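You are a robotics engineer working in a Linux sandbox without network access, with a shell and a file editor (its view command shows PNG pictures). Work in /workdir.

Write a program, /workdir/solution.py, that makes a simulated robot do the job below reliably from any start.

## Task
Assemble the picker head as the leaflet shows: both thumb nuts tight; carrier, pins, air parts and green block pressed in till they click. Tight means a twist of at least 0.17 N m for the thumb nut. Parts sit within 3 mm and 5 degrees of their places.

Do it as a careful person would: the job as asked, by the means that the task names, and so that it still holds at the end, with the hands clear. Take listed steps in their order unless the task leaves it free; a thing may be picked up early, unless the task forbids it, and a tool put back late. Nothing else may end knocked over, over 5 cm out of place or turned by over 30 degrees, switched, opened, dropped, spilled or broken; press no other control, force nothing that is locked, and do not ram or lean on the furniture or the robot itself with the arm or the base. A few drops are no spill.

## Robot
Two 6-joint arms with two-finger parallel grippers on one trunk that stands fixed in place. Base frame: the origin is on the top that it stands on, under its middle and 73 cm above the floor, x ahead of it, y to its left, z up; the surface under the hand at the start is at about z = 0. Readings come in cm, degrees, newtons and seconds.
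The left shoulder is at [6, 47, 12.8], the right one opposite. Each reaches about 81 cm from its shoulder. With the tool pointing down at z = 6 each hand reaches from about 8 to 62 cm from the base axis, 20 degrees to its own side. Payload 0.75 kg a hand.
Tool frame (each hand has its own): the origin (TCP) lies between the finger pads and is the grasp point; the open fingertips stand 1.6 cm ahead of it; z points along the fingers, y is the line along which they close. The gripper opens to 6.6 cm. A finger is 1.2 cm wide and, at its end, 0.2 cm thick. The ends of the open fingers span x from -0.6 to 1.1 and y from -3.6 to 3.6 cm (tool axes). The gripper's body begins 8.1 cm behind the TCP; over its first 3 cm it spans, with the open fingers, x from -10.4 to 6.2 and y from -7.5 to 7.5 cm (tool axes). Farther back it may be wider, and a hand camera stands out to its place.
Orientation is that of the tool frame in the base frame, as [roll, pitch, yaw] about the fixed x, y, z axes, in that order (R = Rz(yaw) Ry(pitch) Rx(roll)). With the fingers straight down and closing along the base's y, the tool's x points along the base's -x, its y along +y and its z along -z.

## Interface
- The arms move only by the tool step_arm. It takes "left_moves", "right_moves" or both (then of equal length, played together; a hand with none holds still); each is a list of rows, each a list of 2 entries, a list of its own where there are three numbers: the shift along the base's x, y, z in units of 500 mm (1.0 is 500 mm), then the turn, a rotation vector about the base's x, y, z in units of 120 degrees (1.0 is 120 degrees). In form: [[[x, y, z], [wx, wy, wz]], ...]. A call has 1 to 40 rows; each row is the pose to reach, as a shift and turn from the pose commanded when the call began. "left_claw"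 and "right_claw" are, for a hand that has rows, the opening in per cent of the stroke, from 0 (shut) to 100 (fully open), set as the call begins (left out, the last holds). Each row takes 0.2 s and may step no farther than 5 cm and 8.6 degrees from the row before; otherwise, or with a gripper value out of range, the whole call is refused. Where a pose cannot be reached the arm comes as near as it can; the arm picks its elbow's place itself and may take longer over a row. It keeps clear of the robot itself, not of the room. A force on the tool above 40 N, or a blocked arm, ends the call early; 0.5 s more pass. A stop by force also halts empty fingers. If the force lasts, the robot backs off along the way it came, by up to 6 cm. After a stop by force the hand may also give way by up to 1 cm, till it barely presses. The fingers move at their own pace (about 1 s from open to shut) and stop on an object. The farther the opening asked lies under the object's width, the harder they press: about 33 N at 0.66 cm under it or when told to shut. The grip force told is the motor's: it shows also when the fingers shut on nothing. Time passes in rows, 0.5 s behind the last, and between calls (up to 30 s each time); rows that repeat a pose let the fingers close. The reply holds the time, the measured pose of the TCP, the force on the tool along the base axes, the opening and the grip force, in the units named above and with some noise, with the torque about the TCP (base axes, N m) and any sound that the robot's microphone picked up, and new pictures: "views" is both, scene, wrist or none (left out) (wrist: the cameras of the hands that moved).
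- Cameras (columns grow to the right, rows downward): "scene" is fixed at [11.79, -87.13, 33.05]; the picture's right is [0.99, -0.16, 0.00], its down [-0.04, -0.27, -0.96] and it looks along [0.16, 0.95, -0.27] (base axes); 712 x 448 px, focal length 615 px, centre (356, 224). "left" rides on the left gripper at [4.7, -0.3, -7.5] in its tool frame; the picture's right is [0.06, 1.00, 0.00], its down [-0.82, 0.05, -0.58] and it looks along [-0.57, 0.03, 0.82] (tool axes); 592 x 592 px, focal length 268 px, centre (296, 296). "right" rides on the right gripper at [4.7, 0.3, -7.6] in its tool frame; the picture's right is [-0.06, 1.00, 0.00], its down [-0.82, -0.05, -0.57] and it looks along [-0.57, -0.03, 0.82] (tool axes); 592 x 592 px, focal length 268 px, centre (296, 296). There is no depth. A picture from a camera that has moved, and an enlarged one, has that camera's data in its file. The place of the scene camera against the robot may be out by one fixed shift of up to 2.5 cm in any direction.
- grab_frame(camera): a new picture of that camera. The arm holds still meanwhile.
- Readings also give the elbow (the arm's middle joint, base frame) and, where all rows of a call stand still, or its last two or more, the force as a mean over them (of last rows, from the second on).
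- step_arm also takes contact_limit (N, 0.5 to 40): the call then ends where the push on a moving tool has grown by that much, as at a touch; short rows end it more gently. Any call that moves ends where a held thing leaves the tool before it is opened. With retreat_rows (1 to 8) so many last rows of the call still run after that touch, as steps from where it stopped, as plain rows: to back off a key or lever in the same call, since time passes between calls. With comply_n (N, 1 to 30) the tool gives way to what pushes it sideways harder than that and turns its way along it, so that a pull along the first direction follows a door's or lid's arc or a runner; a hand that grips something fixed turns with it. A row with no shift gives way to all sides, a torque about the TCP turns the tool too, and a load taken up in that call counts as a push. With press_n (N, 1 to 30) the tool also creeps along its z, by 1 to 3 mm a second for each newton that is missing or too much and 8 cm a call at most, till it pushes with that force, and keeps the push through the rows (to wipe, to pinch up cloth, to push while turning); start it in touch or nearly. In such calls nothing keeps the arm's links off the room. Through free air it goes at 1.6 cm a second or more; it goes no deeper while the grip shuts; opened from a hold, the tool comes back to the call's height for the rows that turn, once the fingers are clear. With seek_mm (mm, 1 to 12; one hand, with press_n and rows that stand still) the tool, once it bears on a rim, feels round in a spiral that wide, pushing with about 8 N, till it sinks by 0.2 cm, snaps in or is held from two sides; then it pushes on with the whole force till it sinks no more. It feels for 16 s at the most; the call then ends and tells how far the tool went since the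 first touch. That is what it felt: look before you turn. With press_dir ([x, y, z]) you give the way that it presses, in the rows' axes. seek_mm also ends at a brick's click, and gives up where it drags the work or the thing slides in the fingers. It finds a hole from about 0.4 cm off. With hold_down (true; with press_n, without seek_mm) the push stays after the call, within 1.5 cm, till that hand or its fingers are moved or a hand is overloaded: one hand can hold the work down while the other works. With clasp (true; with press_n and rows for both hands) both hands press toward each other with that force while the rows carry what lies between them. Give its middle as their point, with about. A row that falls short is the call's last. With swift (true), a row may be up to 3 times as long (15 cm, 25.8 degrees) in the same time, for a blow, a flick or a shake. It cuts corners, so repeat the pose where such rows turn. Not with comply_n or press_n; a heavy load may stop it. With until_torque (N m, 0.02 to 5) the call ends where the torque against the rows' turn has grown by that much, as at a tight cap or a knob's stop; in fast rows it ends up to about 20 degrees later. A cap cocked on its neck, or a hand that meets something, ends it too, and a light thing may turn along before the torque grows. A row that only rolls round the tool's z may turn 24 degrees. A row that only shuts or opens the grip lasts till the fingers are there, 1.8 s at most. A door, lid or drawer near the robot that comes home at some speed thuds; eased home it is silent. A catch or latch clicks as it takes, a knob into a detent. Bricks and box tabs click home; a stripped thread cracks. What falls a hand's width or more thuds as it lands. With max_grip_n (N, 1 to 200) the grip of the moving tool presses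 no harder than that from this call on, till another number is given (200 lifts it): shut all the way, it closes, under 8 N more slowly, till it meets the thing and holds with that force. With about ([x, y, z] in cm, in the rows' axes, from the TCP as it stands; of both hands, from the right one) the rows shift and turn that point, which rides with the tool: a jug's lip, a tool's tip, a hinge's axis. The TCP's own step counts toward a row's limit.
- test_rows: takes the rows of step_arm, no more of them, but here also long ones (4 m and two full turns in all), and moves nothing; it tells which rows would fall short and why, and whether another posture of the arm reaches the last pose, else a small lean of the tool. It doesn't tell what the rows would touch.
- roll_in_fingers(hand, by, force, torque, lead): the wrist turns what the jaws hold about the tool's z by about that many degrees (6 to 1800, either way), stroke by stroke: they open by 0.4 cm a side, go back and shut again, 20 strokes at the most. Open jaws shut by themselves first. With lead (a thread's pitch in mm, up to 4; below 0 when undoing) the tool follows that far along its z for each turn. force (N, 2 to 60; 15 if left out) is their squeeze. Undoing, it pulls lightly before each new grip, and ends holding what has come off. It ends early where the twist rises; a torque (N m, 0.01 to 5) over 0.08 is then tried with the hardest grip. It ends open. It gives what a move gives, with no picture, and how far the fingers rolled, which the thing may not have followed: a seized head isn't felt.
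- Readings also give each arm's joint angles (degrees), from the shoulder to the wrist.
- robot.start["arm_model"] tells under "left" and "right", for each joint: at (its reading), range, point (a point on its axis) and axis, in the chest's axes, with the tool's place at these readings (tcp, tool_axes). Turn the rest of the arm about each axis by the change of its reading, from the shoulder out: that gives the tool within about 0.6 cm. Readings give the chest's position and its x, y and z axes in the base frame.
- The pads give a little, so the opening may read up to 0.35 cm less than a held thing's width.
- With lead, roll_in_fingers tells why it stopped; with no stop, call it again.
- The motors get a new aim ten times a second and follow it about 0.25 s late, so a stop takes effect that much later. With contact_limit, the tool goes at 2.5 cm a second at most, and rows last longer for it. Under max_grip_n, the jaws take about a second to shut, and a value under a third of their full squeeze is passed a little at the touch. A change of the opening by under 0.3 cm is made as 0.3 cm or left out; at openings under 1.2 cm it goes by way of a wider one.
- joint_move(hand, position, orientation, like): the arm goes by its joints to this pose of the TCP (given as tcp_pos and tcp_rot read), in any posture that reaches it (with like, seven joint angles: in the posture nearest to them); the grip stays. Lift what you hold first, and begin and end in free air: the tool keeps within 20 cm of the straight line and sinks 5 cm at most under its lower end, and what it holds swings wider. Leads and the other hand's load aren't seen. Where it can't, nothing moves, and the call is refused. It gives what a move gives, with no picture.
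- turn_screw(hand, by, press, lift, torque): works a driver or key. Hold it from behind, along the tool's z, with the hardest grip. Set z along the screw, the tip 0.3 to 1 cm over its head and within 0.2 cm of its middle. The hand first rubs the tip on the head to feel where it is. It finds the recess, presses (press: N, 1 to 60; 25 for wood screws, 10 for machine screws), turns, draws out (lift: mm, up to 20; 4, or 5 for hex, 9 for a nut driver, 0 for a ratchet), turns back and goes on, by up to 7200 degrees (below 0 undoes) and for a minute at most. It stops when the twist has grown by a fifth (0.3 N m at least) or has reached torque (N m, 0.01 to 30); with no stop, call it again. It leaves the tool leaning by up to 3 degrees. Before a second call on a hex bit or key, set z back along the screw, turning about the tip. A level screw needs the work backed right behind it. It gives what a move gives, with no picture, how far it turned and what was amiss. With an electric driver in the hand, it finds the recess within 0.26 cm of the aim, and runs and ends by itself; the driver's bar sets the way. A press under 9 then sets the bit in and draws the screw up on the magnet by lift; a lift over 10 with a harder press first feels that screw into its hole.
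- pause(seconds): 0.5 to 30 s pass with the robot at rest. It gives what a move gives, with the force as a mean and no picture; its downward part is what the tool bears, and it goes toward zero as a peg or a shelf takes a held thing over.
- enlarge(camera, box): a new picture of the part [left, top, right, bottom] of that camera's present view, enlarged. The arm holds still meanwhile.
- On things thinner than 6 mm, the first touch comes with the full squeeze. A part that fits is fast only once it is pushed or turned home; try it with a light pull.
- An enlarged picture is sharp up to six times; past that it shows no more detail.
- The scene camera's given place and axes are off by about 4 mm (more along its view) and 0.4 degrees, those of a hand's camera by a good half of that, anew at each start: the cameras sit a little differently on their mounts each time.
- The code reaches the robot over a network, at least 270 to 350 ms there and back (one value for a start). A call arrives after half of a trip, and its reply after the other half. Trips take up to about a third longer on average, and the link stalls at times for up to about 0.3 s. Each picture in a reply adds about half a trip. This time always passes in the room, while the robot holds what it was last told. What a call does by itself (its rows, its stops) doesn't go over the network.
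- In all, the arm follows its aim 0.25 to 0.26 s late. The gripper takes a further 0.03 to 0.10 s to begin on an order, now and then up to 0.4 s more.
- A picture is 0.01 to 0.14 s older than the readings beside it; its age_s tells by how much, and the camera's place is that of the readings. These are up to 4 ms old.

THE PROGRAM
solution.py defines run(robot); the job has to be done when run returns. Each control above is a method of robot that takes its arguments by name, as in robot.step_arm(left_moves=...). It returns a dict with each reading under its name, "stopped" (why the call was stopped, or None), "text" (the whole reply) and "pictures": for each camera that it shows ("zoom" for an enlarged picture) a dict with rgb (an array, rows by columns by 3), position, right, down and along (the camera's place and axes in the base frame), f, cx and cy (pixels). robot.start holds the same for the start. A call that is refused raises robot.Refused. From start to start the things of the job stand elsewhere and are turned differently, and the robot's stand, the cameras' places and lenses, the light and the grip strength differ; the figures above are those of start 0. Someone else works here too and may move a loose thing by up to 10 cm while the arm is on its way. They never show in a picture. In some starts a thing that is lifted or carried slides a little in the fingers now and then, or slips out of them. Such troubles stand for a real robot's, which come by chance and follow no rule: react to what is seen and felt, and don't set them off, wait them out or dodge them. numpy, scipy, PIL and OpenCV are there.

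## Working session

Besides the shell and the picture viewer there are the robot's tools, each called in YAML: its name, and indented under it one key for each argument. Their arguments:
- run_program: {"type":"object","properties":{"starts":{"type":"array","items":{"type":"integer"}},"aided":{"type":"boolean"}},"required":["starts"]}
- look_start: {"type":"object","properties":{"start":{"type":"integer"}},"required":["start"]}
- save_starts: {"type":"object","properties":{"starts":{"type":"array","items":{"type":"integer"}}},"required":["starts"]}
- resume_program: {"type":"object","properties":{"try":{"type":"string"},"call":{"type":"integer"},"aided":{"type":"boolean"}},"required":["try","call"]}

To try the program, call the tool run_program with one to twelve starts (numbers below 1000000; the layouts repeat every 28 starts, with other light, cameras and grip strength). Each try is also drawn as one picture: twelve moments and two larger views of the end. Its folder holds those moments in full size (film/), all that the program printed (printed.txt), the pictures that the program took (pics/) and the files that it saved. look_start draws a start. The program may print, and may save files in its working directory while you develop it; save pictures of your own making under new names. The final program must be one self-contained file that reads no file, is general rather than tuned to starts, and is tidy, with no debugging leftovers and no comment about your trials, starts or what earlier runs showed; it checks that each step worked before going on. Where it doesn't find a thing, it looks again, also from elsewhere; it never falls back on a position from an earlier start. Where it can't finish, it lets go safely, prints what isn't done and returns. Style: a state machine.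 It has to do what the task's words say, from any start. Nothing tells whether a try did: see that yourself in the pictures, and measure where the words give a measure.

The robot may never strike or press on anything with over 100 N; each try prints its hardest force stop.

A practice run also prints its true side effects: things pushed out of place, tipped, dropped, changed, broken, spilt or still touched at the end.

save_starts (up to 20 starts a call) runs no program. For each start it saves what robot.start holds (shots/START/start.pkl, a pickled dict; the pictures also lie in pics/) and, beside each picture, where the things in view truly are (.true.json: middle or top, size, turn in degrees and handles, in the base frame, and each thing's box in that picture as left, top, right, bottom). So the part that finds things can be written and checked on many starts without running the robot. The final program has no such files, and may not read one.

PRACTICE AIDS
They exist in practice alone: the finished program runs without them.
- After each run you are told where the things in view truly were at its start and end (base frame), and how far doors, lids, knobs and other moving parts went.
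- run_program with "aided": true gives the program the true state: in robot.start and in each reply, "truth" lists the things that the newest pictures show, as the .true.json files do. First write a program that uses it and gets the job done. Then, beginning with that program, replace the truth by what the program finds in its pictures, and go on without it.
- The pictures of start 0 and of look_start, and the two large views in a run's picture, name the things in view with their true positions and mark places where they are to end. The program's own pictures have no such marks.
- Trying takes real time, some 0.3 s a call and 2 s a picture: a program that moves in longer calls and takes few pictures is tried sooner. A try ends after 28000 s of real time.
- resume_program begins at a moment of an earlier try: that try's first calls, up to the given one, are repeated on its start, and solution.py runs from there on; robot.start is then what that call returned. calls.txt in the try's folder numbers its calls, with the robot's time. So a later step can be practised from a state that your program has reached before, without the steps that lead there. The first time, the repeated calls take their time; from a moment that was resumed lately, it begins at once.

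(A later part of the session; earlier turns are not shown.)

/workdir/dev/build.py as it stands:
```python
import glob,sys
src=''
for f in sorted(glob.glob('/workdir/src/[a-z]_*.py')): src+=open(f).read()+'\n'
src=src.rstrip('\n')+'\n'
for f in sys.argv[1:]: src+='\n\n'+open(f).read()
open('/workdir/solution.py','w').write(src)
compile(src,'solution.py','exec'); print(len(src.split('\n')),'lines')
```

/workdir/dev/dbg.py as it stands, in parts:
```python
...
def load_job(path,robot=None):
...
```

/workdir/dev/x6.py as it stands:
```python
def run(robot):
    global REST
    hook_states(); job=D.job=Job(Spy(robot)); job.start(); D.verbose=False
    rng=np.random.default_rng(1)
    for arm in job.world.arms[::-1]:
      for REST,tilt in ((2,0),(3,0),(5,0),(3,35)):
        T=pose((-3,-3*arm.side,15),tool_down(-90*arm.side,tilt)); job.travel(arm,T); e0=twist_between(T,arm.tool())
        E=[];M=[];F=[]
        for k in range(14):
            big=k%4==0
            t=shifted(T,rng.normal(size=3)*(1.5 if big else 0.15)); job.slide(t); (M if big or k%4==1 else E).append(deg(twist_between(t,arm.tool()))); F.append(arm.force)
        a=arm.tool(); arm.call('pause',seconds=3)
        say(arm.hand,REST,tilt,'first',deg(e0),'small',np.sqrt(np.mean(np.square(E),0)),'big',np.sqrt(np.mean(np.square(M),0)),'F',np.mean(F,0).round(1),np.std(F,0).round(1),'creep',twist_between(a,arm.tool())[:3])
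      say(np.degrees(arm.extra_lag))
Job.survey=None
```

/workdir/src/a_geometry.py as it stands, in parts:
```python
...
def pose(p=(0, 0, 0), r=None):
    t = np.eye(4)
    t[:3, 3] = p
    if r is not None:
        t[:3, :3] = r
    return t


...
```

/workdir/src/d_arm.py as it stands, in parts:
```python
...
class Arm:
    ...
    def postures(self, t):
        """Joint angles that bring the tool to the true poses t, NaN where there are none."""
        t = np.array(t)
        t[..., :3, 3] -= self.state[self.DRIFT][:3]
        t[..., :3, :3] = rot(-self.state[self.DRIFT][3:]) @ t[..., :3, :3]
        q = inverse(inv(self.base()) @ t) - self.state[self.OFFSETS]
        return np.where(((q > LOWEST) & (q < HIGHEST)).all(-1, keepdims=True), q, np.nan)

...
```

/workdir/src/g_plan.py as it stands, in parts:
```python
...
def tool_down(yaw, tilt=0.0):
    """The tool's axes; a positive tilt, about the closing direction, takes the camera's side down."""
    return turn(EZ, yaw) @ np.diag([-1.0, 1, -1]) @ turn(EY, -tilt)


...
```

View /workdir/pics/a.png

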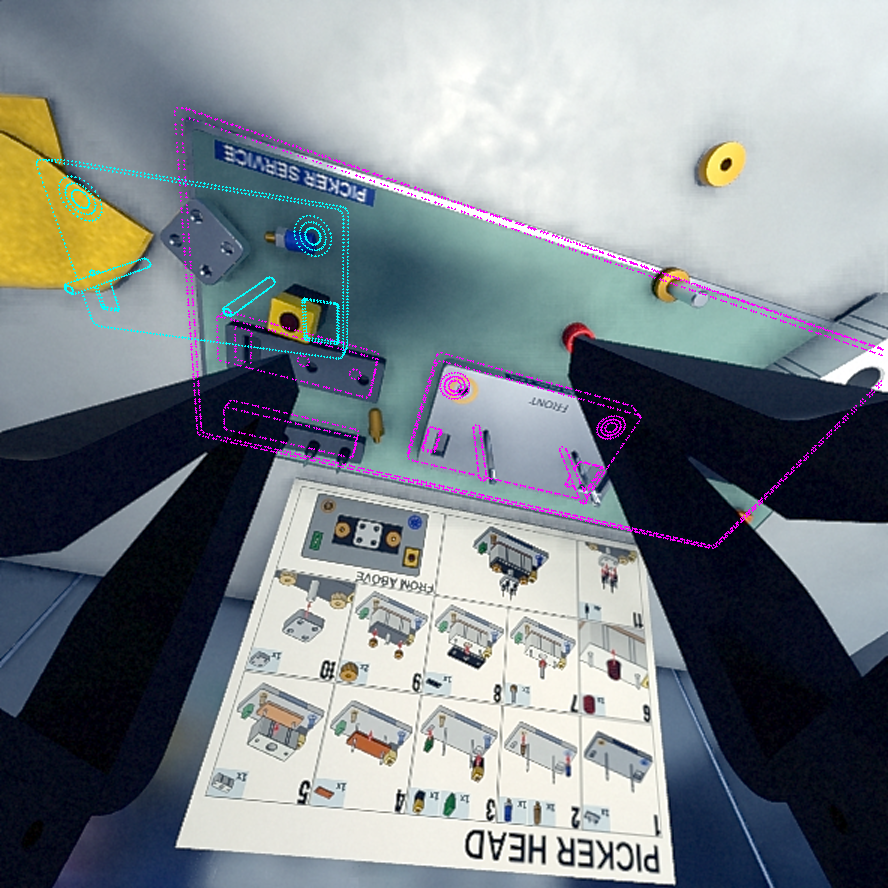

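```bash
cd /workdir && sed -i 's/tool_down(-90\*arm.side,tilt)/tool_down(-60*arm.side,tilt)/; s/(3,35))/(3,-30))/; s/pose((-3,-3\*arm.side,15)/pose((-3,3*arm.side,14)/' dev/x6.py && python dev/build.py dev/dbg.py dev/x6.py
```

```text
1904 lines
```

run_program:
  starts: [1]
  aided: true

```text
start 1: the program crashed; ended at 52 s after 25 calls; force stops 0; side effects: none; picture: runs/024_start1/film.png
truly, at the start (base frame, cm): insulating plate middle [37.8, 30.5, 2.0], turned -90.0 degrees; cylinder block middle [21.0, 30.5, 3.1], turned -90.0 degrees; return spring middle [7.3, 3.4, 1.1], turned 7.0 degrees; brass piston middle [18.1, 7.3, 3.5], turned 90.0 degrees; end plate middle [29.4, 30.5, 2.0], turned -90.0 degrees; code reader middle [47.2, -19.6, 1.2], turned 3.0 degrees; thumb nut middle [13.1, 20.8, 0.8], turned 100.0 degrees; thumb nut middle [16.5, -13.6, 1.6], turned -24.0 degrees; pin carrier middle [25.4, -13.8, 2.0], turned -65.0 degrees; gripper pin middle [38.5, -8.0, 3.6], turned -90.0 degrees; gripper pin middle [38.5, -11.0, 3.6], turned -90.0 degrees; gripper pin middle [38.5, -14.0, 3.6], turned -90.0 degrees; gripper pin middle [38.5, -17.0, 3.6], turned -90.0 degrees; air fitting middle [22.1, -20.9, 1.5], turned 137.0 degrees; air silencer middle [18.4, -21.6, 1.5], turned -160.0 degrees; terminal block middle [14.3, -2.6, 1.1], turned 180.0 degrees
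truly, at the end (base frame, cm): insulating plate middle [37.8, 30.5, 2.0], turned -90.0 degrees; cylinder block middle [21.0, 30.5, 3.1], turned -90.0 degrees; return spring middle [7.3, 3.4, 1.1], turned 7.0 degrees; brass piston middle [18.1, 7.3, 3.5], turned 90.0 degrees; end plate middle [29.4, 30.5, 2.0], turned -90.0 degrees; code reader middle [47.2, -19.6, 1.2], turned 3.0 degrees; thumb nut middle [13.1, 20.8, 0.8], turned 100.0 degrees; thumb nut middle [16.5, -13.6, 1.6], turned -24.0 degrees; pin carrier middle [25.4, -13.8, 2.0], turned -65.0 degrees; gripper pin middle [38.5, -8.0, 3.6], turned -90.0 degrees; gripper pin middle [38.5, -11.0, 3.6], turned -90.0 degrees; gripper pin middle [38.5, -14.0, 3.6], turned -90.0 degrees; gripper pin middle [38.5, -17.0, 3.6], turned -90.0 degrees; air fitting middle [22.1, -20.9, 1.5], turned 137.0 degrees; air silencer middle [18.4, -21.6, 1.5], turned -160.0 degrees; terminal block middle [14.3, -2.6, 1.1], turned 180.0 degrees
Traceback (most recent call last):
  File "solution.py", line 1895, in run
    T=pose((-3,3*arm.side,14),tool_down(-60*arm.side,tilt)); job.travel(arm,T); e0=twist_between(T,arm.tool())
                                                             ~~~~~~~~~~^^^^^^^
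  File "solution.py", line 1573, in travel
    self.travel_alone(arm, target, **options)
    ~~~~~~~~~~~~~~~~~^^^^^^^^^^^^^^^^^^^^^^^^
  File "solution.py", line 1580, in travel_alone
    raise Trouble("no clear path")
<run_path>.Trouble: no clear path
```

```bash
cd /workdir && for d in runs/024*; do grep -A1 -E "first|\[\[" $d/log.txt | sed -E 's/ +/ /g; s/\[ /[/g'; done
```

```text
(no output)
```

```bash
cd /workdir && sed -i 's/pose((-3,3\*arm.side,14)/pose((-5,10*arm.side+(-4 if arm.side<0 else -8),14)/' dev/x6.py && python - <<'E'
from dev.tools import *
exec(open('dev/dbg.py').read())
job,state=load_job('runs/017_start1/st/0024_survey.pkl')
for arm in job.world.arms:
    for tilt in (0,-30):
        print(np.degrees(arm.postures(pose((-5,10*arm.side+(-4 if arm.side<0 else -8),14),tool_down(-60*arm.side,tilt)))))
E
python dev/build.py dev/dbg.py dev/x6.py
```

```text
[-57.8   13.16  89.79  -2.2   77.95   0.69]
[-58.04  34.77  60.54  -1.64 115.59   0.53]
[61.82 23.02 74.69  2.68 82.25  2.37]
[nan nan nan nan nan nan]
1904 lines
```

```bash
cd /workdir && sed -i 's/(3,-30))/(3,30))/' dev/x6.py && python dev/build.py dev/dbg.py dev/x6.py
```

```text
1904 lines
```

run_program:
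  starts: [1]
  aided: true

```text
start 1: the program ran to its end; ended at 352 s after 154 calls; force stops 0; side effects: none; picture: runs/025_start1/film.png
truly, at the start (base frame, cm): insulating plate middle [37.8, 30.5, 2.0], turned -90.0 degrees; cylinder block middle [21.0, 30.5, 3.1], turned -90.0 degrees; return spring middle [7.3, 3.4, 1.1], turned 7.0 degrees; brass piston middle [18.1, 7.3, 3.5], turned 90.0 degrees; end plate middle [29.4, 30.5, 2.0], turned -90.0 degrees; code reader middle [47.2, -19.6, 1.2], turned 3.0 degrees; thumb nut middle [13.1, 20.8, 0.8], turned 100.0 degrees; thumb nut middle [16.5, -13.6, 1.6], turned -24.0 degrees; pin carrier middle [25.4, -13.8, 2.0], turned -65.0 degrees; gripper pin middle [38.5, -8.0, 3.6], turned -90.0 degrees; gripper pin middle [38.5, -11.0, 3.6], turned -90.0 degrees; gripper pin middle [38.5, -14.0, 3.6], turned -90.0 degrees; gripper pin middle [38.5, -17.0, 3.6], turned -90.0 degrees; air fitting middle [22.1, -20.9, 1.5], turned 137.0 degrees; air silencer middle [18.4, -21.6, 1.5], turned -160.0 degrees; terminal block middle [14.3, -2.6, 1.1], turned 180.0 degrees
truly, at the end (base frame, cm): insulating plate middle [37.8, 30.5, 2.0], turned -90.0 degrees; cylinder block middle [21.0, 30.5, 3.1], turned -90.0 degrees; return spring middle [7.3, 3.4, 1.1], turned 7.0 degrees; brass piston middle [18.1, 7.3, 3.5], turned 90.0 degrees; end plate middle [29.4, 30.5, 2.0], turned -90.0 degrees; code reader middle [47.2, -19.6, 1.2], turned 3.0 degrees; thumb nut middle [13.1, 20.8, 0.8], turned 100.0 degrees; thumb nut middle [16.5, -13.6, 1.6], turned -24.0 degrees; pin carrier middle [25.4, -13.8, 2.0], turned -65.0 degrees; gripper pin middle [38.5, -8.0, 3.6], turned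 -90.0 degrees; gripper pin middle [38.5, -11.0, 3.6], turned -90.0 degrees; gripper pin middle [38.5, -14.0, 3.6], turned -90.0 degrees; gripper pin middle [38.5, -17.0, 3.6], turned -90.0 degrees; air fitting middle [22.1, -20.9, 1.5], turned 137.0 degrees; air silencer middle [18.4, -21.6, 1.5], turned -160.0 degrees; terminal block middle [14.3, -2.6, 1.1], turned 180.0 degrees
```

```bash
cd /workdir && for d in runs/025*; do grep -A1 -E "first|\[\[" $d/log.txt | sed -E 's/ +/ /g; s/\[ /[/g'; done
```

```text
 41 87s right 2 0 first [0.27 -0.4 0.13 -0.09 0.01 -0.09] small [0.09 0.05 0.1 0.14 0.09 0.16] big [0.18 0.07 0.15 0.13 0.09 0.18] F [-1.1 -2.1 -2.1] [2.5 4.5 2.2] creep [0.02 0.02 0.05]
 57 122s right 3 0 first [-0.06 0.09 0.08 0.24 -0.06 0.02] small [0.1 0.12 0.13 0.22 0.13 0.17] big [0.07 0.07 0.16 0.12 0.14 0.13] F [1.9 3.5 -0.1] [3.3 6.5 2.9] creep [-0.02 -0.03 -0.01]
 73 164s right 5 0 first [0. -0.12 0.26 0.23 -0.05 0.12] small [0.05 0.05 0.1 0.13 0.09 0.11] big [0.12 0.2 0.19 0.26 0.21 0.19] F [-1.3 -3.1 -2.4] [2.6 4.4 2. ] creep [-0. 0.02 0.05]
 89 200s right 3 30 first [0.02 0.14 -0.11 -0.31 0.25 -0.02] small [0.07 0.07 0.09 0.1 0.06 0.17] big [0.08 0.1 0.15 0.2 0.12 0.2 ] F [0.8 0.8 -1.4] [1.5 2.4 1.7] creep [-0.03 0.06 0.08]
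 89 200s [[0. -0.01 -0.02 0. 0.11 0. ]
 [0. -0.03 -0.16 0. -0.01 0. ]]
 106 239s left 2 0 first [0.08 0.19 0.15 0.5 0.5 0.08] small [0.13 0.06 0.12 0.1 0.1 0.19] big [0.11 0.09 0.18 0.19 0.07 0.16] F [1.2 -1.4 -0.7] [3.3 5.5 2.4] creep [-0.02 0.01 0.01]
 122 274s left 3 0 first [0.18 -0.12 -0.16 0.11 0.16 0.05] small [0.05 0.06 0.09 0.17 0.1 0.18] big [0.06 0.08 0.11 0.17 0.13 0.12] F [-0.2 0.5 -1.6] [2.2 3.3 2. ] creep [-0. -0.05 0.05]
 138 315s left 5 0 first [0. -0.03 -0.13 0.03 0.11 -0.06] small [0.09 0.08 0.18 0.19 0.19 0.18] big [0.07 0.06 0.11 0.17 0.16 0.2 ] F [-0.2 0.3 -1.6] [2.5 4.1 2.3] creep [-0. -0.02 0.02]
 154 351s left 3 30 first [0.06 -0.23 0.08 0.05 0.02 -0.03] small [0.06 0.1 0.11 0.17 0.15 0.13] big [0.07 0.08 0.18 0.18 0.19 0.12] F [-0.1 0.1 -1.5] [2.3 3.7 2.6] creep [0.01 -0.01 0.02]
 154 351s [[0. 0.1 -0.09 0. 0.28 0. ]
 [0. 0.14 -0.13 0. -0.35 0. ]]
```

```bash
cd /workdir && ls && wc -l src/*.py dev/*.py dev/*.sh && cat src/a_geometry.py src/b_vision.py
```

```text
dev
pics
runs
shots
solution.py
src
start0
t.py
   259 src/a_geometry.py
   266 src/b_vision.py
   181 src/c_models.py
   266 src/d_arm.py
   193 src/e_world.py
   103 src/f_find.py
   242 src/g_plan.py
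   257 src/h_job.py
     1 dev/_cfg.py
    65 dev/ba.py
    78 dev/base0.py
     7 dev/build.py
   110 dev/dbg.py
     6 dev/ed.py
    76 dev/fing.py
    25 dev/fr1.py
    27 dev/fr2.py
    21 dev/fr3.py
     8 dev/fr4.py
    23 dev/fr5.py
    21 dev/fr6.py
     5 dev/fr7.py
    30 dev/geo1.py
    33 dev/geo2.py
    20 dev/geo3.py
    52 dev/geo4.py
     8 dev/kin1.py
    23 dev/kin2.py
    50 dev/kin3.py
    16 dev/leaf.py
     7 dev/leaf2.py
    19 dev/leaf3.py
    13 dev/mont.py
    74 dev/parts0.py
    18 dev/parts1.py
    17 dev/plot.py
    13 dev/recs.py
     9 dev/rect.py
     8 dev/sheet.py
    18 dev/tools.py
    22 dev/x1.py
    17 dev/x2.py
    17 dev/x3.py
    22 dev/x4.py
    10 dev/x5.py
    15 dev/x6.py
     4 dev/go.sh
     4 dev/lg.sh
  2779 total
import functools
import math

import cv2
import numpy as np
from scipy.linalg import block_diag
from scipy.spatial import ConvexHull
from scipy.spatial.transform import Rotation

EX, EY, EZ = np.eye(3)


# ----------------------------------------------------------------------------
# Geometry. Lengths are in cm and poses are 4 x 4 matrices.
# ----------------------------------------------------------------------------

def unit(v):
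    v = np.asarray(v, float)
    return v / np.maximum(np.linalg.norm(v, axis=-1, keepdims=True), 1e-12)


def norm(v):
    return float(np.linalg.norm(v))


def cross(a, b):
    return np.array([a[1] * b[2] - a[2] * b[1], a[2] * b[0] - a[0] * b[2], a[0] * b[1] - a[1] * b[0]])


def skew(v):
    return np.array([[0, -v[2], v[1]], [v[2], 0, -v[0]], [-v[1], v[0], 0]])


def rot(w):
    """Rotation matrix of a rotation vector in radians."""
    angle = norm(w)
    if angle < 1e-12:
        return np.eye(3)
    k = skew(np.asarray(w) / angle)
    return np.eye(3) + math.sin(angle) * k + (1 - math.cos(angle)) * k @ k


def rotvec(r):
    return Rotation.from_matrix(r[:3, :3]).as_rotvec()


def turn(axis, degrees):
    return rot(np.asarray(axis, float) * math.radians(degrees))


def angle_between(a, b):
    return math.degrees(math.acos(np.clip(unit(a) @ unit(b), -1, 1)))


def swing(a, b):
    """The shortest rotation that takes direction a to direction b."""
    axis = cross(a, b)
    if norm(axis) < 1e-9:
        axis = cross(a, EX if abs(a[0]) < 0.9 else EY)
    return turn(unit(axis), angle_between(a, b))


def pose(p=(0, 0, 0), r=None):
    t = np.eye(4)
    t[:3, 3] = p
    if r is not None:
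        t[:3, :3] = r
    return t


def inv(t):
    return pose(-t[:3, :3].T @ t[:3, 3], t[:3, :3].T)


def apply(t, points):
    return np.asarray(points, float) @ t[:3, :3].T + t[:3, 3]


def shifted(t, shift):
    return pose(t[:3, 3] + shift, t[:3, :3])


def twisted(t, twist, centre):
    """Pose t after a shift twist[:3] and a turn twist[3:] about centre."""
    r = rot(twist[3:])
    return pose(centre + twist[:3] + r @ (t[:3, 3] - centre), r @ t[:3, :3])


def twist_between(a, b):
    """The twist about a's origin that takes pose a to pose b."""
    return np.r_[b[:3, 3] - a[:3, 3], rotvec(b[:3, :3] @ a[:3, :3].T)]


def blend(a, b, share):
    return twisted(a, twist_between(a, b) * share, a[:3, 3])


def heading_of(t):
    return math.degrees(math.atan2(t[1, 0], t[0, 0]))


def spread(cm, degrees):
    """Covariance of a twist from its standard deviations."""
    return np.diag(np.r_[np.ones(3) * cm, np.radians(np.ones(3) * degrees)] ** 2)


def circle(radius, sides=32):
    a = np.arange(sides) * 2 * np.pi / sides
    return radius * np.c_[np.cos(a), np.sin(a)]


def oblong(sx, sy, corner):
    """Outline of a rectangle with rounded corners."""
    points = []
    for k, (u, v) in enumerate(((1, 1), (-1, 1), (-1, -1), (1, -1))):
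        for a in np.radians(90 * k + np.linspace(0, 90, 5)):
            points.append((u * (sx / 2 - corner) + corner * np.cos(a), v * (sy / 2 - corner) + corner * np.sin(a)))
    return np.array(points)


class Solid:
    """A convex body, as the planes that bound it."""

    def __init__(self, normals, offsets, corners):
        self.normals, self.offsets, self.corners = normals, offsets, corners
        self.bounds = np.array([corners.min(0), corners.max(0)])
        self.centre = self.bounds.mean(0)
        self.radius = np.linalg.norm(corners - self.centre, axis=1).max()

    @staticmethod
    def around(corners):
        corners = np.asarray(corners, float)
        planes = np.unique(ConvexHull(corners).equations.round(5), axis=0)
        return Solid(planes[:, :3], -planes[:, 3], corners)

    @staticmethod
    def box(x, y, z):
        return Solid.around([(a, b, c) for a in x for b in y for c in z])

    def moved(self, t):
        normals = self.normals @ t[:3, :3].T
        return Solid(normals, self.offsets + normals @ t[:3, 3], apply(t, self.corners))

    def gap(self, points):
        """How far each point is outside (never more than the true distance)."""
        return (points @ self.normals.T - self.offsets).max(-1)

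    def hides(self, points, eye, margin):
        """Which points cannot be seen from eye, were the body grown by margin."""
        hidden = np.zeros(len(points), bool)
        ray, to_centre = points - eye, self.centre - eye
        share = np.clip(ray @ to_centre / (ray * ray).sum(1), 0, 1)
        near = np.linalg.norm(ray * share[:, None] - to_centre, axis=1) < self.radius + 2 * max(margin, 0)
        if near.any():
            a = points[near] @ self.normals.T - self.offsets - margin
            b = self.normals @ eye - self.offsets - margin
            t = a / np.where(np.abs(a - b) < 1e-9, 1e-9, a - b)
            enter, leave = np.where(a > 0, t, 0).max(1), np.where(b > 0, t, 1).min(1)
            hidden[near] = (enter < leave) & ~((a > 0) & (b > 0)).any(1)
        return hidden


class Shape:
    """A rigid thing as cameras see it: points on its edges, coloured points on its faces, convex solids.

    A row of edges holds: place, direction, the normals of both faces, crease, weight, depth below the surface
    and colour class. A row of skin holds: place, normal and colour class.
    """

    def __init__(self, step):
        self.step = step
        self.edges = np.zeros((0, 16))
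        self.skin = np.zeros((0, 7))
        self.solids = []

    def line(self, a, b, n1, n2, crease=1, weight=1.0, sunk=0.0, colour=-1):
        """An edge between faces with normals n1 and n2; one that is no crease shows only as an outline."""
        count = self.pieces(norm(b - a))
        points = a + np.outer((np.arange(count) + 0.5) / count, b - a)
        weight *= min(1.0, norm(b - a) / count / self.step)
        rest = np.tile(np.r_[unit(b - a), n1, n2, crease, weight, sunk, colour], (count, 1))
        self.edges = np.vstack([self.edges, np.c_[points, rest]])

    def pieces(self, length):
        return max(1, round(length / self.step))

    def mark(self, outline, z, at=(0, 0), up=1, weight=1.0):
        """An outline drawn on a level face that looks up or (up=-1) down."""
        points = np.c_[outline + at, np.full(len(outline), z)]
        for a, b in zip(points, np.roll(points, -1, 0)):
            self.line(a, b, up * EZ, up * EZ, 1, weight)
        return self

    def hole(self, outline, mouth, z, chamfer, at=(0, 0), up=1, weight=1.0):
        """A hole in a level face, with a chamfer from the outline mouth down to its own outline."""
        self.mark(mouth, z, at, up, 0.5 * weight)
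        points = np.c_[outline + at, np.full(len(outline), z - up * chamfer)]
        for a, b in zip(points, np.roll(points, -1, 0)):
            wall = cross(EZ, unit(b - a))
            self.line(a, b, unit(wall + up * EZ), wall, 1, 0.5 * weight, up * chamfer)
        return self

    def bore(self, radius, z, chamfer, **options):
        return self.hole(circle(radius, 24), circle(radius + chamfer, 24), z, chamfer, **options)

    def paint(self, points, normal, colour):
        points = np.atleast_2d(points)
        normals = np.broadcast_to(normal, points.shape)
        self.skin = np.vstack([self.skin, np.c_[points, normals, np.full(len(points), colour)]])
        return self

    def cap(self, outline, z, shares, colour, up=1):
        """Colours a level face, at the given shares of its outline."""
        for share in shares:
            self.paint(np.c_[outline * share, np.full(len(outline), z)], up * EZ, colour)
        return self

    def loft(self, rings, at=(0, 0), colour=-1, creases=None, weight=1.0):
        """A convex body through outlines at rising heights; creases lists the rings that show as edges."""
        v = np.array([np.c_[outline + at, np.full(len(outline), z)] for z, outline in rings])
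        ahead = np.roll(v, -1, 1)
        normals = unit(np.cross(ahead[:-1] - v[:-1], v[1:] - v[:-1]))
        sides = v.shape[1]
        for i in range(len(v)):
            for j in range(sides):
                below = normals[i - 1, j] if i else -EZ
                above = normals[i, j] if i < len(normals) else EZ
                self.line(v[i, j], ahead[i, j], below, above, creases is None or i in creases, weight, 0, colour)
                if i < len(normals):
                    sharp = normals[i, j - 1] @ above < 0.8
                    self.line(v[i, j], v[i + 1, j], normals[i, j - 1], above, sharp, weight, 0, colour)
                    if colour >= 0 and v[i + 1, j, 2] - v[i, j, 2] > 0.3:
                        self._paint_side(v[i, j], ahead[i, j], v[i + 1, j] - v[i, j], above, colour)
        self.solids.append(Solid.around(v[:, ::2 if sides > 24 else 1].reshape(-1, 3)))
        return self

    def _paint_side(self, a, b, rise, normal, colour):
        spacing = 4 * self.step
        across, up = max(1, int(norm(b - a) / spacing)), max(1, int(norm(rise) / spacing))
        self.paint([a + (b - a) * (i + 0.5) / across + rise * (k + 0.5) / up
                    for i in range(across) for k in range(up)], normal, colour)

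    def lathe(self, profile, at=(0, 0), sides=32, **options):
        return self.loft([(z, circle(r, sides)) for z, r in profile], at, **options)

    def block(self, sx, sy, z0, z1, corner, chamfers=(0, 0), at=(0, 0), **options):
        """A box with rounded upright edges, chamfered below and above."""
        low, high = chamfers
        rings = ([(z0, low)] if low else []) + [(z0 + low, 0), (z1 - high, 0)] + ([(z1, high)] if high else [])
        outlines = [(z, oblong(sx - 2 * cut, sy - 2 * cut, max(corner - cut, 0.04))) for z, cut in rings]
        return self.loft(outlines, at, **options)

    def centred(self):
        """Moves the origin from the foot up to half the height."""
        half = max(s.corners[:, 2].max() for s in self.solids) / 2
        self.edges[:, 2] -= half
        self.skin[:, 2] -= half
        self.solids = [s.moved(pose((0, 0, -half))) for s in self.solids]
        return self

# ----------------------------------------------------------------------------
# Vision: shapes are fitted to the edges in pictures.
# ----------------------------------------------------------------------------

BLUE, GREEN, RED, WARM, DARK, GREY = range(6)


def ramp(x, low, high):
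    return np.clip((x - low) / (high - low), 0, 1)


def colour_shares(rgb):
    """How much each pixel is of each colour class, from 0 to 1."""
    r, g, b = np.moveaxis(np.log(rgb + 12), -1, 0)
    blue = ramp(b - r, 0.7, 1.1) * ramp(b - g, 0.35, 0.6)
    green = ramp(g - r, 0.4, 0.75) * ramp(g - b, 0.15, 0.35)
    red = ramp(r - g, 0.45, 0.8) * ramp(r - g - (g - b), 0.2, 0.5)
    warm = ramp(g - b, 0.17, 0.42) * ramp(r - g, -0.15, 0) * (1 - red)
    dark = ramp(rgb.max(-1), 110, 60)
    grey = ramp(2 * g - r - b, 0.25, 0.1) * (1 - np.maximum(np.maximum(blue, red), warm))
    return np.stack([blue, green, red, warm, dark, grey]).astype(np.float32)


class View:
    """A picture, the pose of its camera, and the solids (in the camera's frame) that ride in front of it."""

    def __init__(self, picture, t, blinds=()):
        self.rgb = np.ascontiguousarray(picture["rgb"][..., :3])
        self.f, self.centre = picture["f"], np.array([picture["cx"], picture["cy"]]) - 0.5
        self.size = np.array(self.rgb.shape[1::-1])
        self.pose = t
        self.blinds = list(blinds)
        self.smooth = cv2.GaussianBlur(self.rgb.astype(np.float32), (0, 0), 0.7)
        self._maps = {}

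    @staticmethod
    def given_pose(picture):
        axes = np.array([picture["right"], picture["down"], picture["along"]], float).T
        return pose(picture["position"], Rotation.from_matrix(axes).as_matrix())

    def project(self, points):
        local = apply(inv(self.pose), points)
        return local[..., :2] / np.maximum(local[..., 2:], 0.5) * self.f + self.centre

    def rays(self, pixels):
        flat = (np.asarray(pixels, float) - self.centre) / self.f
        return unit(np.concatenate([flat, np.ones_like(flat[..., :1])], -1) @ self.pose[:3, :3].T)

    def on_level(self, pixels, z):
        rays, eye = self.rays(pixels), self.pose[:3, 3]
        return eye + rays * (z - eye[2]) / np.minimum(rays[..., 2:], -1e-3)

    def shows(self, points, blockers=(), border=3):
        """Which points lie in the picture with nothing known in front of them."""
        local = apply(inv(self.pose), points)
        pixels = self.project(points)
        seen = (local[:, 2] > 2) & ((pixels > border) & (pixels < self.size - 1 - border)).all(1)
        for solid in self.blinds:
            seen[seen] = ~solid.hides(local[seen], np.zeros(3), 0.06)
        for solid in blockers:
            seen[seen] = ~solid.hides(points[seen], self.pose[:3, 3], 0.05)
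        return seen

    def sample(self, pixels):
        pixels = np.asarray(pixels, np.float32)
        grid = pixels.reshape(len(pixels), -1, 2)
        values = cv2.remap(self.smooth, grid, None, cv2.INTER_LINEAR, borderMode=cv2.BORDER_REPLICATE)
        return values.reshape(pixels.shape[:-1] + (3,))

    def maps(self, shrink):
        """Of the shrunken picture: nearness to a sharp edge in each of eight directions, then the colour shares."""
        if shrink not in self._maps:
            small = cv2.resize(self.smooth, None, fx=1 / shrink, fy=1 / shrink, interpolation=cv2.INTER_AREA)
            level = cv2.GaussianBlur(small.mean(2), (0, 0), 1.5) + 25
            sharp = small - cv2.GaussianBlur(small, (0, 0), 2.0)
            gx, gy = cv2.Sobel(sharp, -1, 1, 0) / 8, cv2.Sobel(sharp, -1, 0, 1) / 8
            xx, xy, yy = [cv2.GaussianBlur(m.mean(2), (0, 0), 0.6) for m in (gx * gx, gx * gy, gy * gy)]
            power = np.hypot(xx - yy, 2 * xy) / level ** 2
            strength, heading = power / (power + 0.018 ** 2), np.arctan2(2 * xy, xx - yy)
            maps = []
            for k in range(8):
                response = strength * np.maximum(np.cos(heading - k * np.pi / 4), 0) ** 3
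                maps.append(cv2.GaussianBlur(cv2.dilate(response, np.ones((2, 2))), (0, 0), 0.9))
            self._maps[shrink] = np.uint8(255 * np.concatenate([maps, colour_shares(small)]))
        return self._maps[shrink]


def outline_of(shape, t, view, blockers=(), most=400):
    """The shape's visible edge points at pose t: places, pixels, normals in the picture, weights, hues.

    A row of hues holds the colour class beside the edge and whether the edge is on the silhouette.
    """
    eye = apply(inv(t), view.pose[:3, 3])
    edges = shape.edges
    sight = eye - edges[:, :3]
    front1, front2 = (sight * edges[:, 6:9]).sum(1) > 0, (sight * edges[:, 9:12]).sum(1) > 0
    edges = np.c_[edges, front1 != front2][(front1 != front2) | (front1 & (edges[:, 12] > 0))]
    pixels = view.project(apply(t, edges[:, :3]))
    edges = edges[((pixels > 0) & (pixels < view.size)).all(1)]
    if len(edges) > 1.5 * most:
        total = np.cumsum(edges[:, 13])
        edges = edges[np.unique(np.searchsorted(total, (np.arange(1.5 * most) + 0.5) * total[-1] / (1.5 * most + 1)))]
        edges[:, 13] = 1
    edges = edges[view.shows(apply(t, edges[:, :3]), blockers)]
    for solid in shape.solids:
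        edges = edges[~solid.hides(edges[:, :3] + np.outer(edges[:, 14], EZ), eye, -0.03)]
    points = apply(t, edges[:, :3])
    pixels = view.project(points)
    along = view.project(points + 0.01 * edges[:, 3:6] @ t[:3, :3].T) - pixels
    full = 0.01 * view.f / np.linalg.norm(points - view.pose[:3, 3], axis=1)
    weights = edges[:, 13] * np.minimum(np.linalg.norm(along, axis=1) / full, 1)
    return points, pixels, unit(along)[:, ::-1] * (1, -1), weights, edges[:, 15:].astype(int)


def edge_marks(view, pixels, normals, hues, reach, count=4):
    """Offsets and strengths (0 to 1) of the sharpest edges across each of the given points."""
    offsets = np.arange(-reach - 3, reach + 4)
    across = pixels[:, None] + normals[:, None] * offsets[:, None]
    along = (normals[:, ::-1] * (1, -1))[:, None]
    strip = sum(view.sample(across + k * along) for k in (-1.5, 0, 1.5)) / 3
    slope = np.linalg.norm(strip[:, 2:] - strip[:, :-2], axis=2) / 2
    level = strip[:, 3:-3].mean(2) + 25
    before, here, after = slope[:, 1:-3], slope[:, 2:-2], slope[:, 3:-1]
    wide = cv2.blur(slope, (13, 1))[:, 2:-2]
    contrast = np.maximum(here - 0.6 * wide, 0) / level
    strength = contrast ** 2 / (contrast ** 2 + 0.03 ** 2) * ((here >= before) & (here > after))
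    hued = (hues[:, 0] >= 0) & (hues[:, 0] < DARK)
    if hued.any():
        share = colour_shares(strip[hued])[hues[hued, 0], np.arange(hued.sum())]
        more, less = np.maximum(share[:, :-6], share[:, 6:]), np.minimum(share[:, :-6], share[:, 6:])
        fitting = ramp(more - 0.5 * less * hues[hued, 1:], 0, 0.8)
        strength[hued] *= 1 - 0.8 * share.max(1, keepdims=True) * (1 - fitting)
    places = offsets[3:-3] + 0.5 * (before - after) / np.minimum(before - 2 * here + after, -1e-6)
    best = np.argsort(-strength, 1)[:, :count]
    return np.take_along_axis(places, best, 1), np.take_along_axis(strength, best, 1)


class Fit:
    """A fitted pose, its information matrix, and the share of the outline that met an edge."""

    def __init__(self, t, information, score, count):
        self.pose, self.information, self.score, self.count = t, information, score, count


def fit_shape(shape, t, views, covariance, blockers=(), blur=(4.0, 2.0, 1.2), prior=None, centre=None, most=400):
    """Fits the pose to the views' edges. blur: the slack (pixels) of each round; covariance: of the prior pose."""
    prior = t if prior is None else prior
    centre = prior[:3, 3] if centre is None else centre
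    stiffness = np.linalg.inv(covariance)
    information, score, count = np.zeros((6, 6)), 0.0, 0.0
    for slack in blur:
        rows = []
        for view in views:
            points, pixels, normals, weights, hues = outline_of(shape, t, view, blockers, most)
            if len(points) < 4:
                continue
            local = apply(inv(view.pose), points)
            gradient = np.c_[normals, -(normals * local[:, :2]).sum(1) / local[:, 2]] * view.f / local[:, 2:]
            gradient = gradient @ view.pose[:3, :3].T
            rows.append((np.c_[gradient, np.cross(points - centre, gradient)], weights,
                         *edge_marks(view, pixels, normals, hues, int(2.5 * slack + 2))))
        if not rows:
            return Fit(t, np.zeros((6, 6)), 0.0, 0.0)
        jacobian, weights, places, strengths = (np.concatenate(r) for r in zip(*rows))
        change = t @ inv(prior)
        drift = np.r_[apply(change, centre) - centre, rotvec(change)]
        step, count = np.zeros(6), weights.sum()
        trust = min(1.0, 60 / count)
        for width in slack * np.array([1.0, 1.0, 0.85, 0.85, 0.7, 0.7]):
            misses = places - (jacobian @ step)[:, None]
            likely = strengths * np.exp(-0.5 * (misses / width) ** 2)
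            likely /= likely.sum(1, keepdims=True) + 0.15
            pull = weights * trust / width ** 2
            information = jacobian.T @ (jacobian * (pull * likely.sum(1))[:, None])
            step += np.linalg.solve(information + stiffness,
                                    jacobian.T @ (pull * (likely * misses).sum(1)) - stiffness @ (drift + step))
        misses = places - (jacobian @ step)[:, None]
        score = weights @ (strengths * np.exp(-0.5 * (misses / max(slack, 1.5)) ** 2)).max(1) / count
        t = twisted(t, step, centre)
    return Fit(t, information, score, count)


def skin_of(shape, t, view, blockers=(), most=150):
    """The pixels and colour classes of the shape's visible coloured points."""
    eye = apply(inv(t), view.pose[:3, 3])
    skin = shape.skin[(unit(eye - shape.skin[:, :3]) * shape.skin[:, 3:6]).sum(1) > 0.3]
    skin = skin[::len(skin) // most + 1]
    skin = skin[view.shows(apply(t, skin[:, :3]), blockers)]
    for solid in shape.solids:
        skin = skin[~solid.hides(skin[:, :3], eye, -0.06)]
    return view.project(apply(t, skin[:, :3])), skin[:, 6].astype(int)


def silhouette(shape, t, view):
    mask = np.zeros(view.size[::-1], np.uint8)
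    for solid in shape.solids:
        corners = np.clip(view.project(apply(t, solid.corners)), -5000, 5000)
        cv2.fillConvexPoly(mask, cv2.convexHull(np.int32(corners * 8)), 1, shift=3)
    return mask


def colour_match(shape, t, views, hue, blockers=()):
    """The share of the shape that has its own colours, and the share of its surroundings that has its hue."""
    inside, outside = [], []
    for view in views:
        pixels, colours = skin_of(shape, t, view, blockers)
        if len(pixels) < 4:
            continue
        inside.append(colour_shares(view.sample(pixels))[colours, np.arange(len(colours))].mean())
        if hue < DARK:
            gap = cv2.distanceTransform(1 - silhouette(shape, t, view), cv2.DIST_L2, 3)
            per_cm = view.f / norm(t[:3, 3] - view.pose[:3, 3])
            rim = np.argwhere((gap > 1.5 + 0.05 * per_cm) & (gap < 2.5 + 0.3 * per_cm))[:, ::-1]
            if len(rim):
                outside.append(colour_shares(view.sample(rim[::len(rim) // 400 + 1]))[hue].mean())
    return float(np.mean(inside or [0])), float(np.mean(outside or [0]))


def slide_scores(shape, t, view, reach, shrink, colour_weight=0.0, blockers=(), most=90):
    """How well the shape matches when slid by up to reach shrunken pixels each way, from 0 to 1."""
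    _, pixels, normals, weights, _ = outline_of(shape, t, view, blockers, most)
    layers = np.rint(np.arctan2(normals[:, 1], normals[:, 0]) * 8 / np.pi).astype(int) % 8
    weights = (1 - colour_weight) * weights / (weights.sum() + 3)
    if colour_weight:
        spots, colours = skin_of(shape, t, view, blockers, 40)
        pixels, layers = np.r_[pixels, spots], np.r_[layers, 8 + colours]
        weights = np.r_[weights, np.full(len(spots), colour_weight / (len(spots) + 1))]
    side = 2 * reach + 1
    if not len(pixels):
        return np.zeros((side, side), np.float32)
    maps = view.maps(shrink)
    cells = np.rint((pixels + 0.5) / shrink - 0.5).astype(int) - reach
    low, high = cells.min(0), cells.max(0) + side
    window = np.full((len(maps), *(high - low)[::-1]), 30, np.uint8)
    a, b = np.maximum(low, 0), np.minimum(high, maps.shape[:0:-1])
    window[:, a[1] - low[1]:b[1] - low[1], a[0] - low[0]:b[0] - low[0]] = maps[:, a[1]:b[1], a[0]:b[0]]
    patches = np.lib.stride_tricks.sliding_window_view(window, (side, side), (1, 2))
    u, v = (cells - low).T
    return np.einsum("i,ijk->jk", np.float32(weights / 255), patches[layers, v, u])


def best_slide(scores, shrink, slack):
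    """The best score and its slide in pixels; slides of slack pixels lose a tenth."""
    steps = (np.arange(len(scores)) - len(scores) // 2) * shrink
    scores = scores * (1 - 0.1 * (steps[:, None] ** 2 + steps ** 2) / slack ** 2)
    v, u = np.unravel_index(scores.argmax(), scores.shape)
    return float(scores[v, u]), np.array([steps[u], steps[v]], float)


def match_on_level(shape, t, views, radius, colour_weight, blockers=(), grain=0.13):
    """The best score and pose of the shape when shifted level by up to radius along x and y."""
    steps = np.arange(-radius, radius + 0.01, grain)
    shifts = np.stack([*np.meshgrid(steps, steps), np.zeros((len(steps),) * 2)], -1)
    total = np.zeros(shifts.shape[:2], np.float32)
    for view in views:
        middle = view.project(t[:3, 3])
        slides = view.project(t[:3, 3] + shifts) - middle
        per_cm = view.f / max(apply(inv(view.pose), t[:3, 3])[2], 3)
        shrink = min((1, 2, 3, 4, 6, 8), key=lambda s: abs(math.log(s / (0.8 * grain * per_cm))))
        reach = min(int(np.abs(slides).max() / shrink) + 1, 120)
        scores = slide_scores(shape, t, view, reach, shrink, colour_weight, blockers)
        scores = cv2.remap(scores, np.float32(slides / shrink + reach), None, cv2.INTER_LINEAR)
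        total += 0.5 * (scores + cv2.dilate(scores, np.ones((5, 5))))
    best = np.unravel_index(total.argmax(), total.shape)
    return float(total[best]) / len(views), shifted(t, shifts[best])
```

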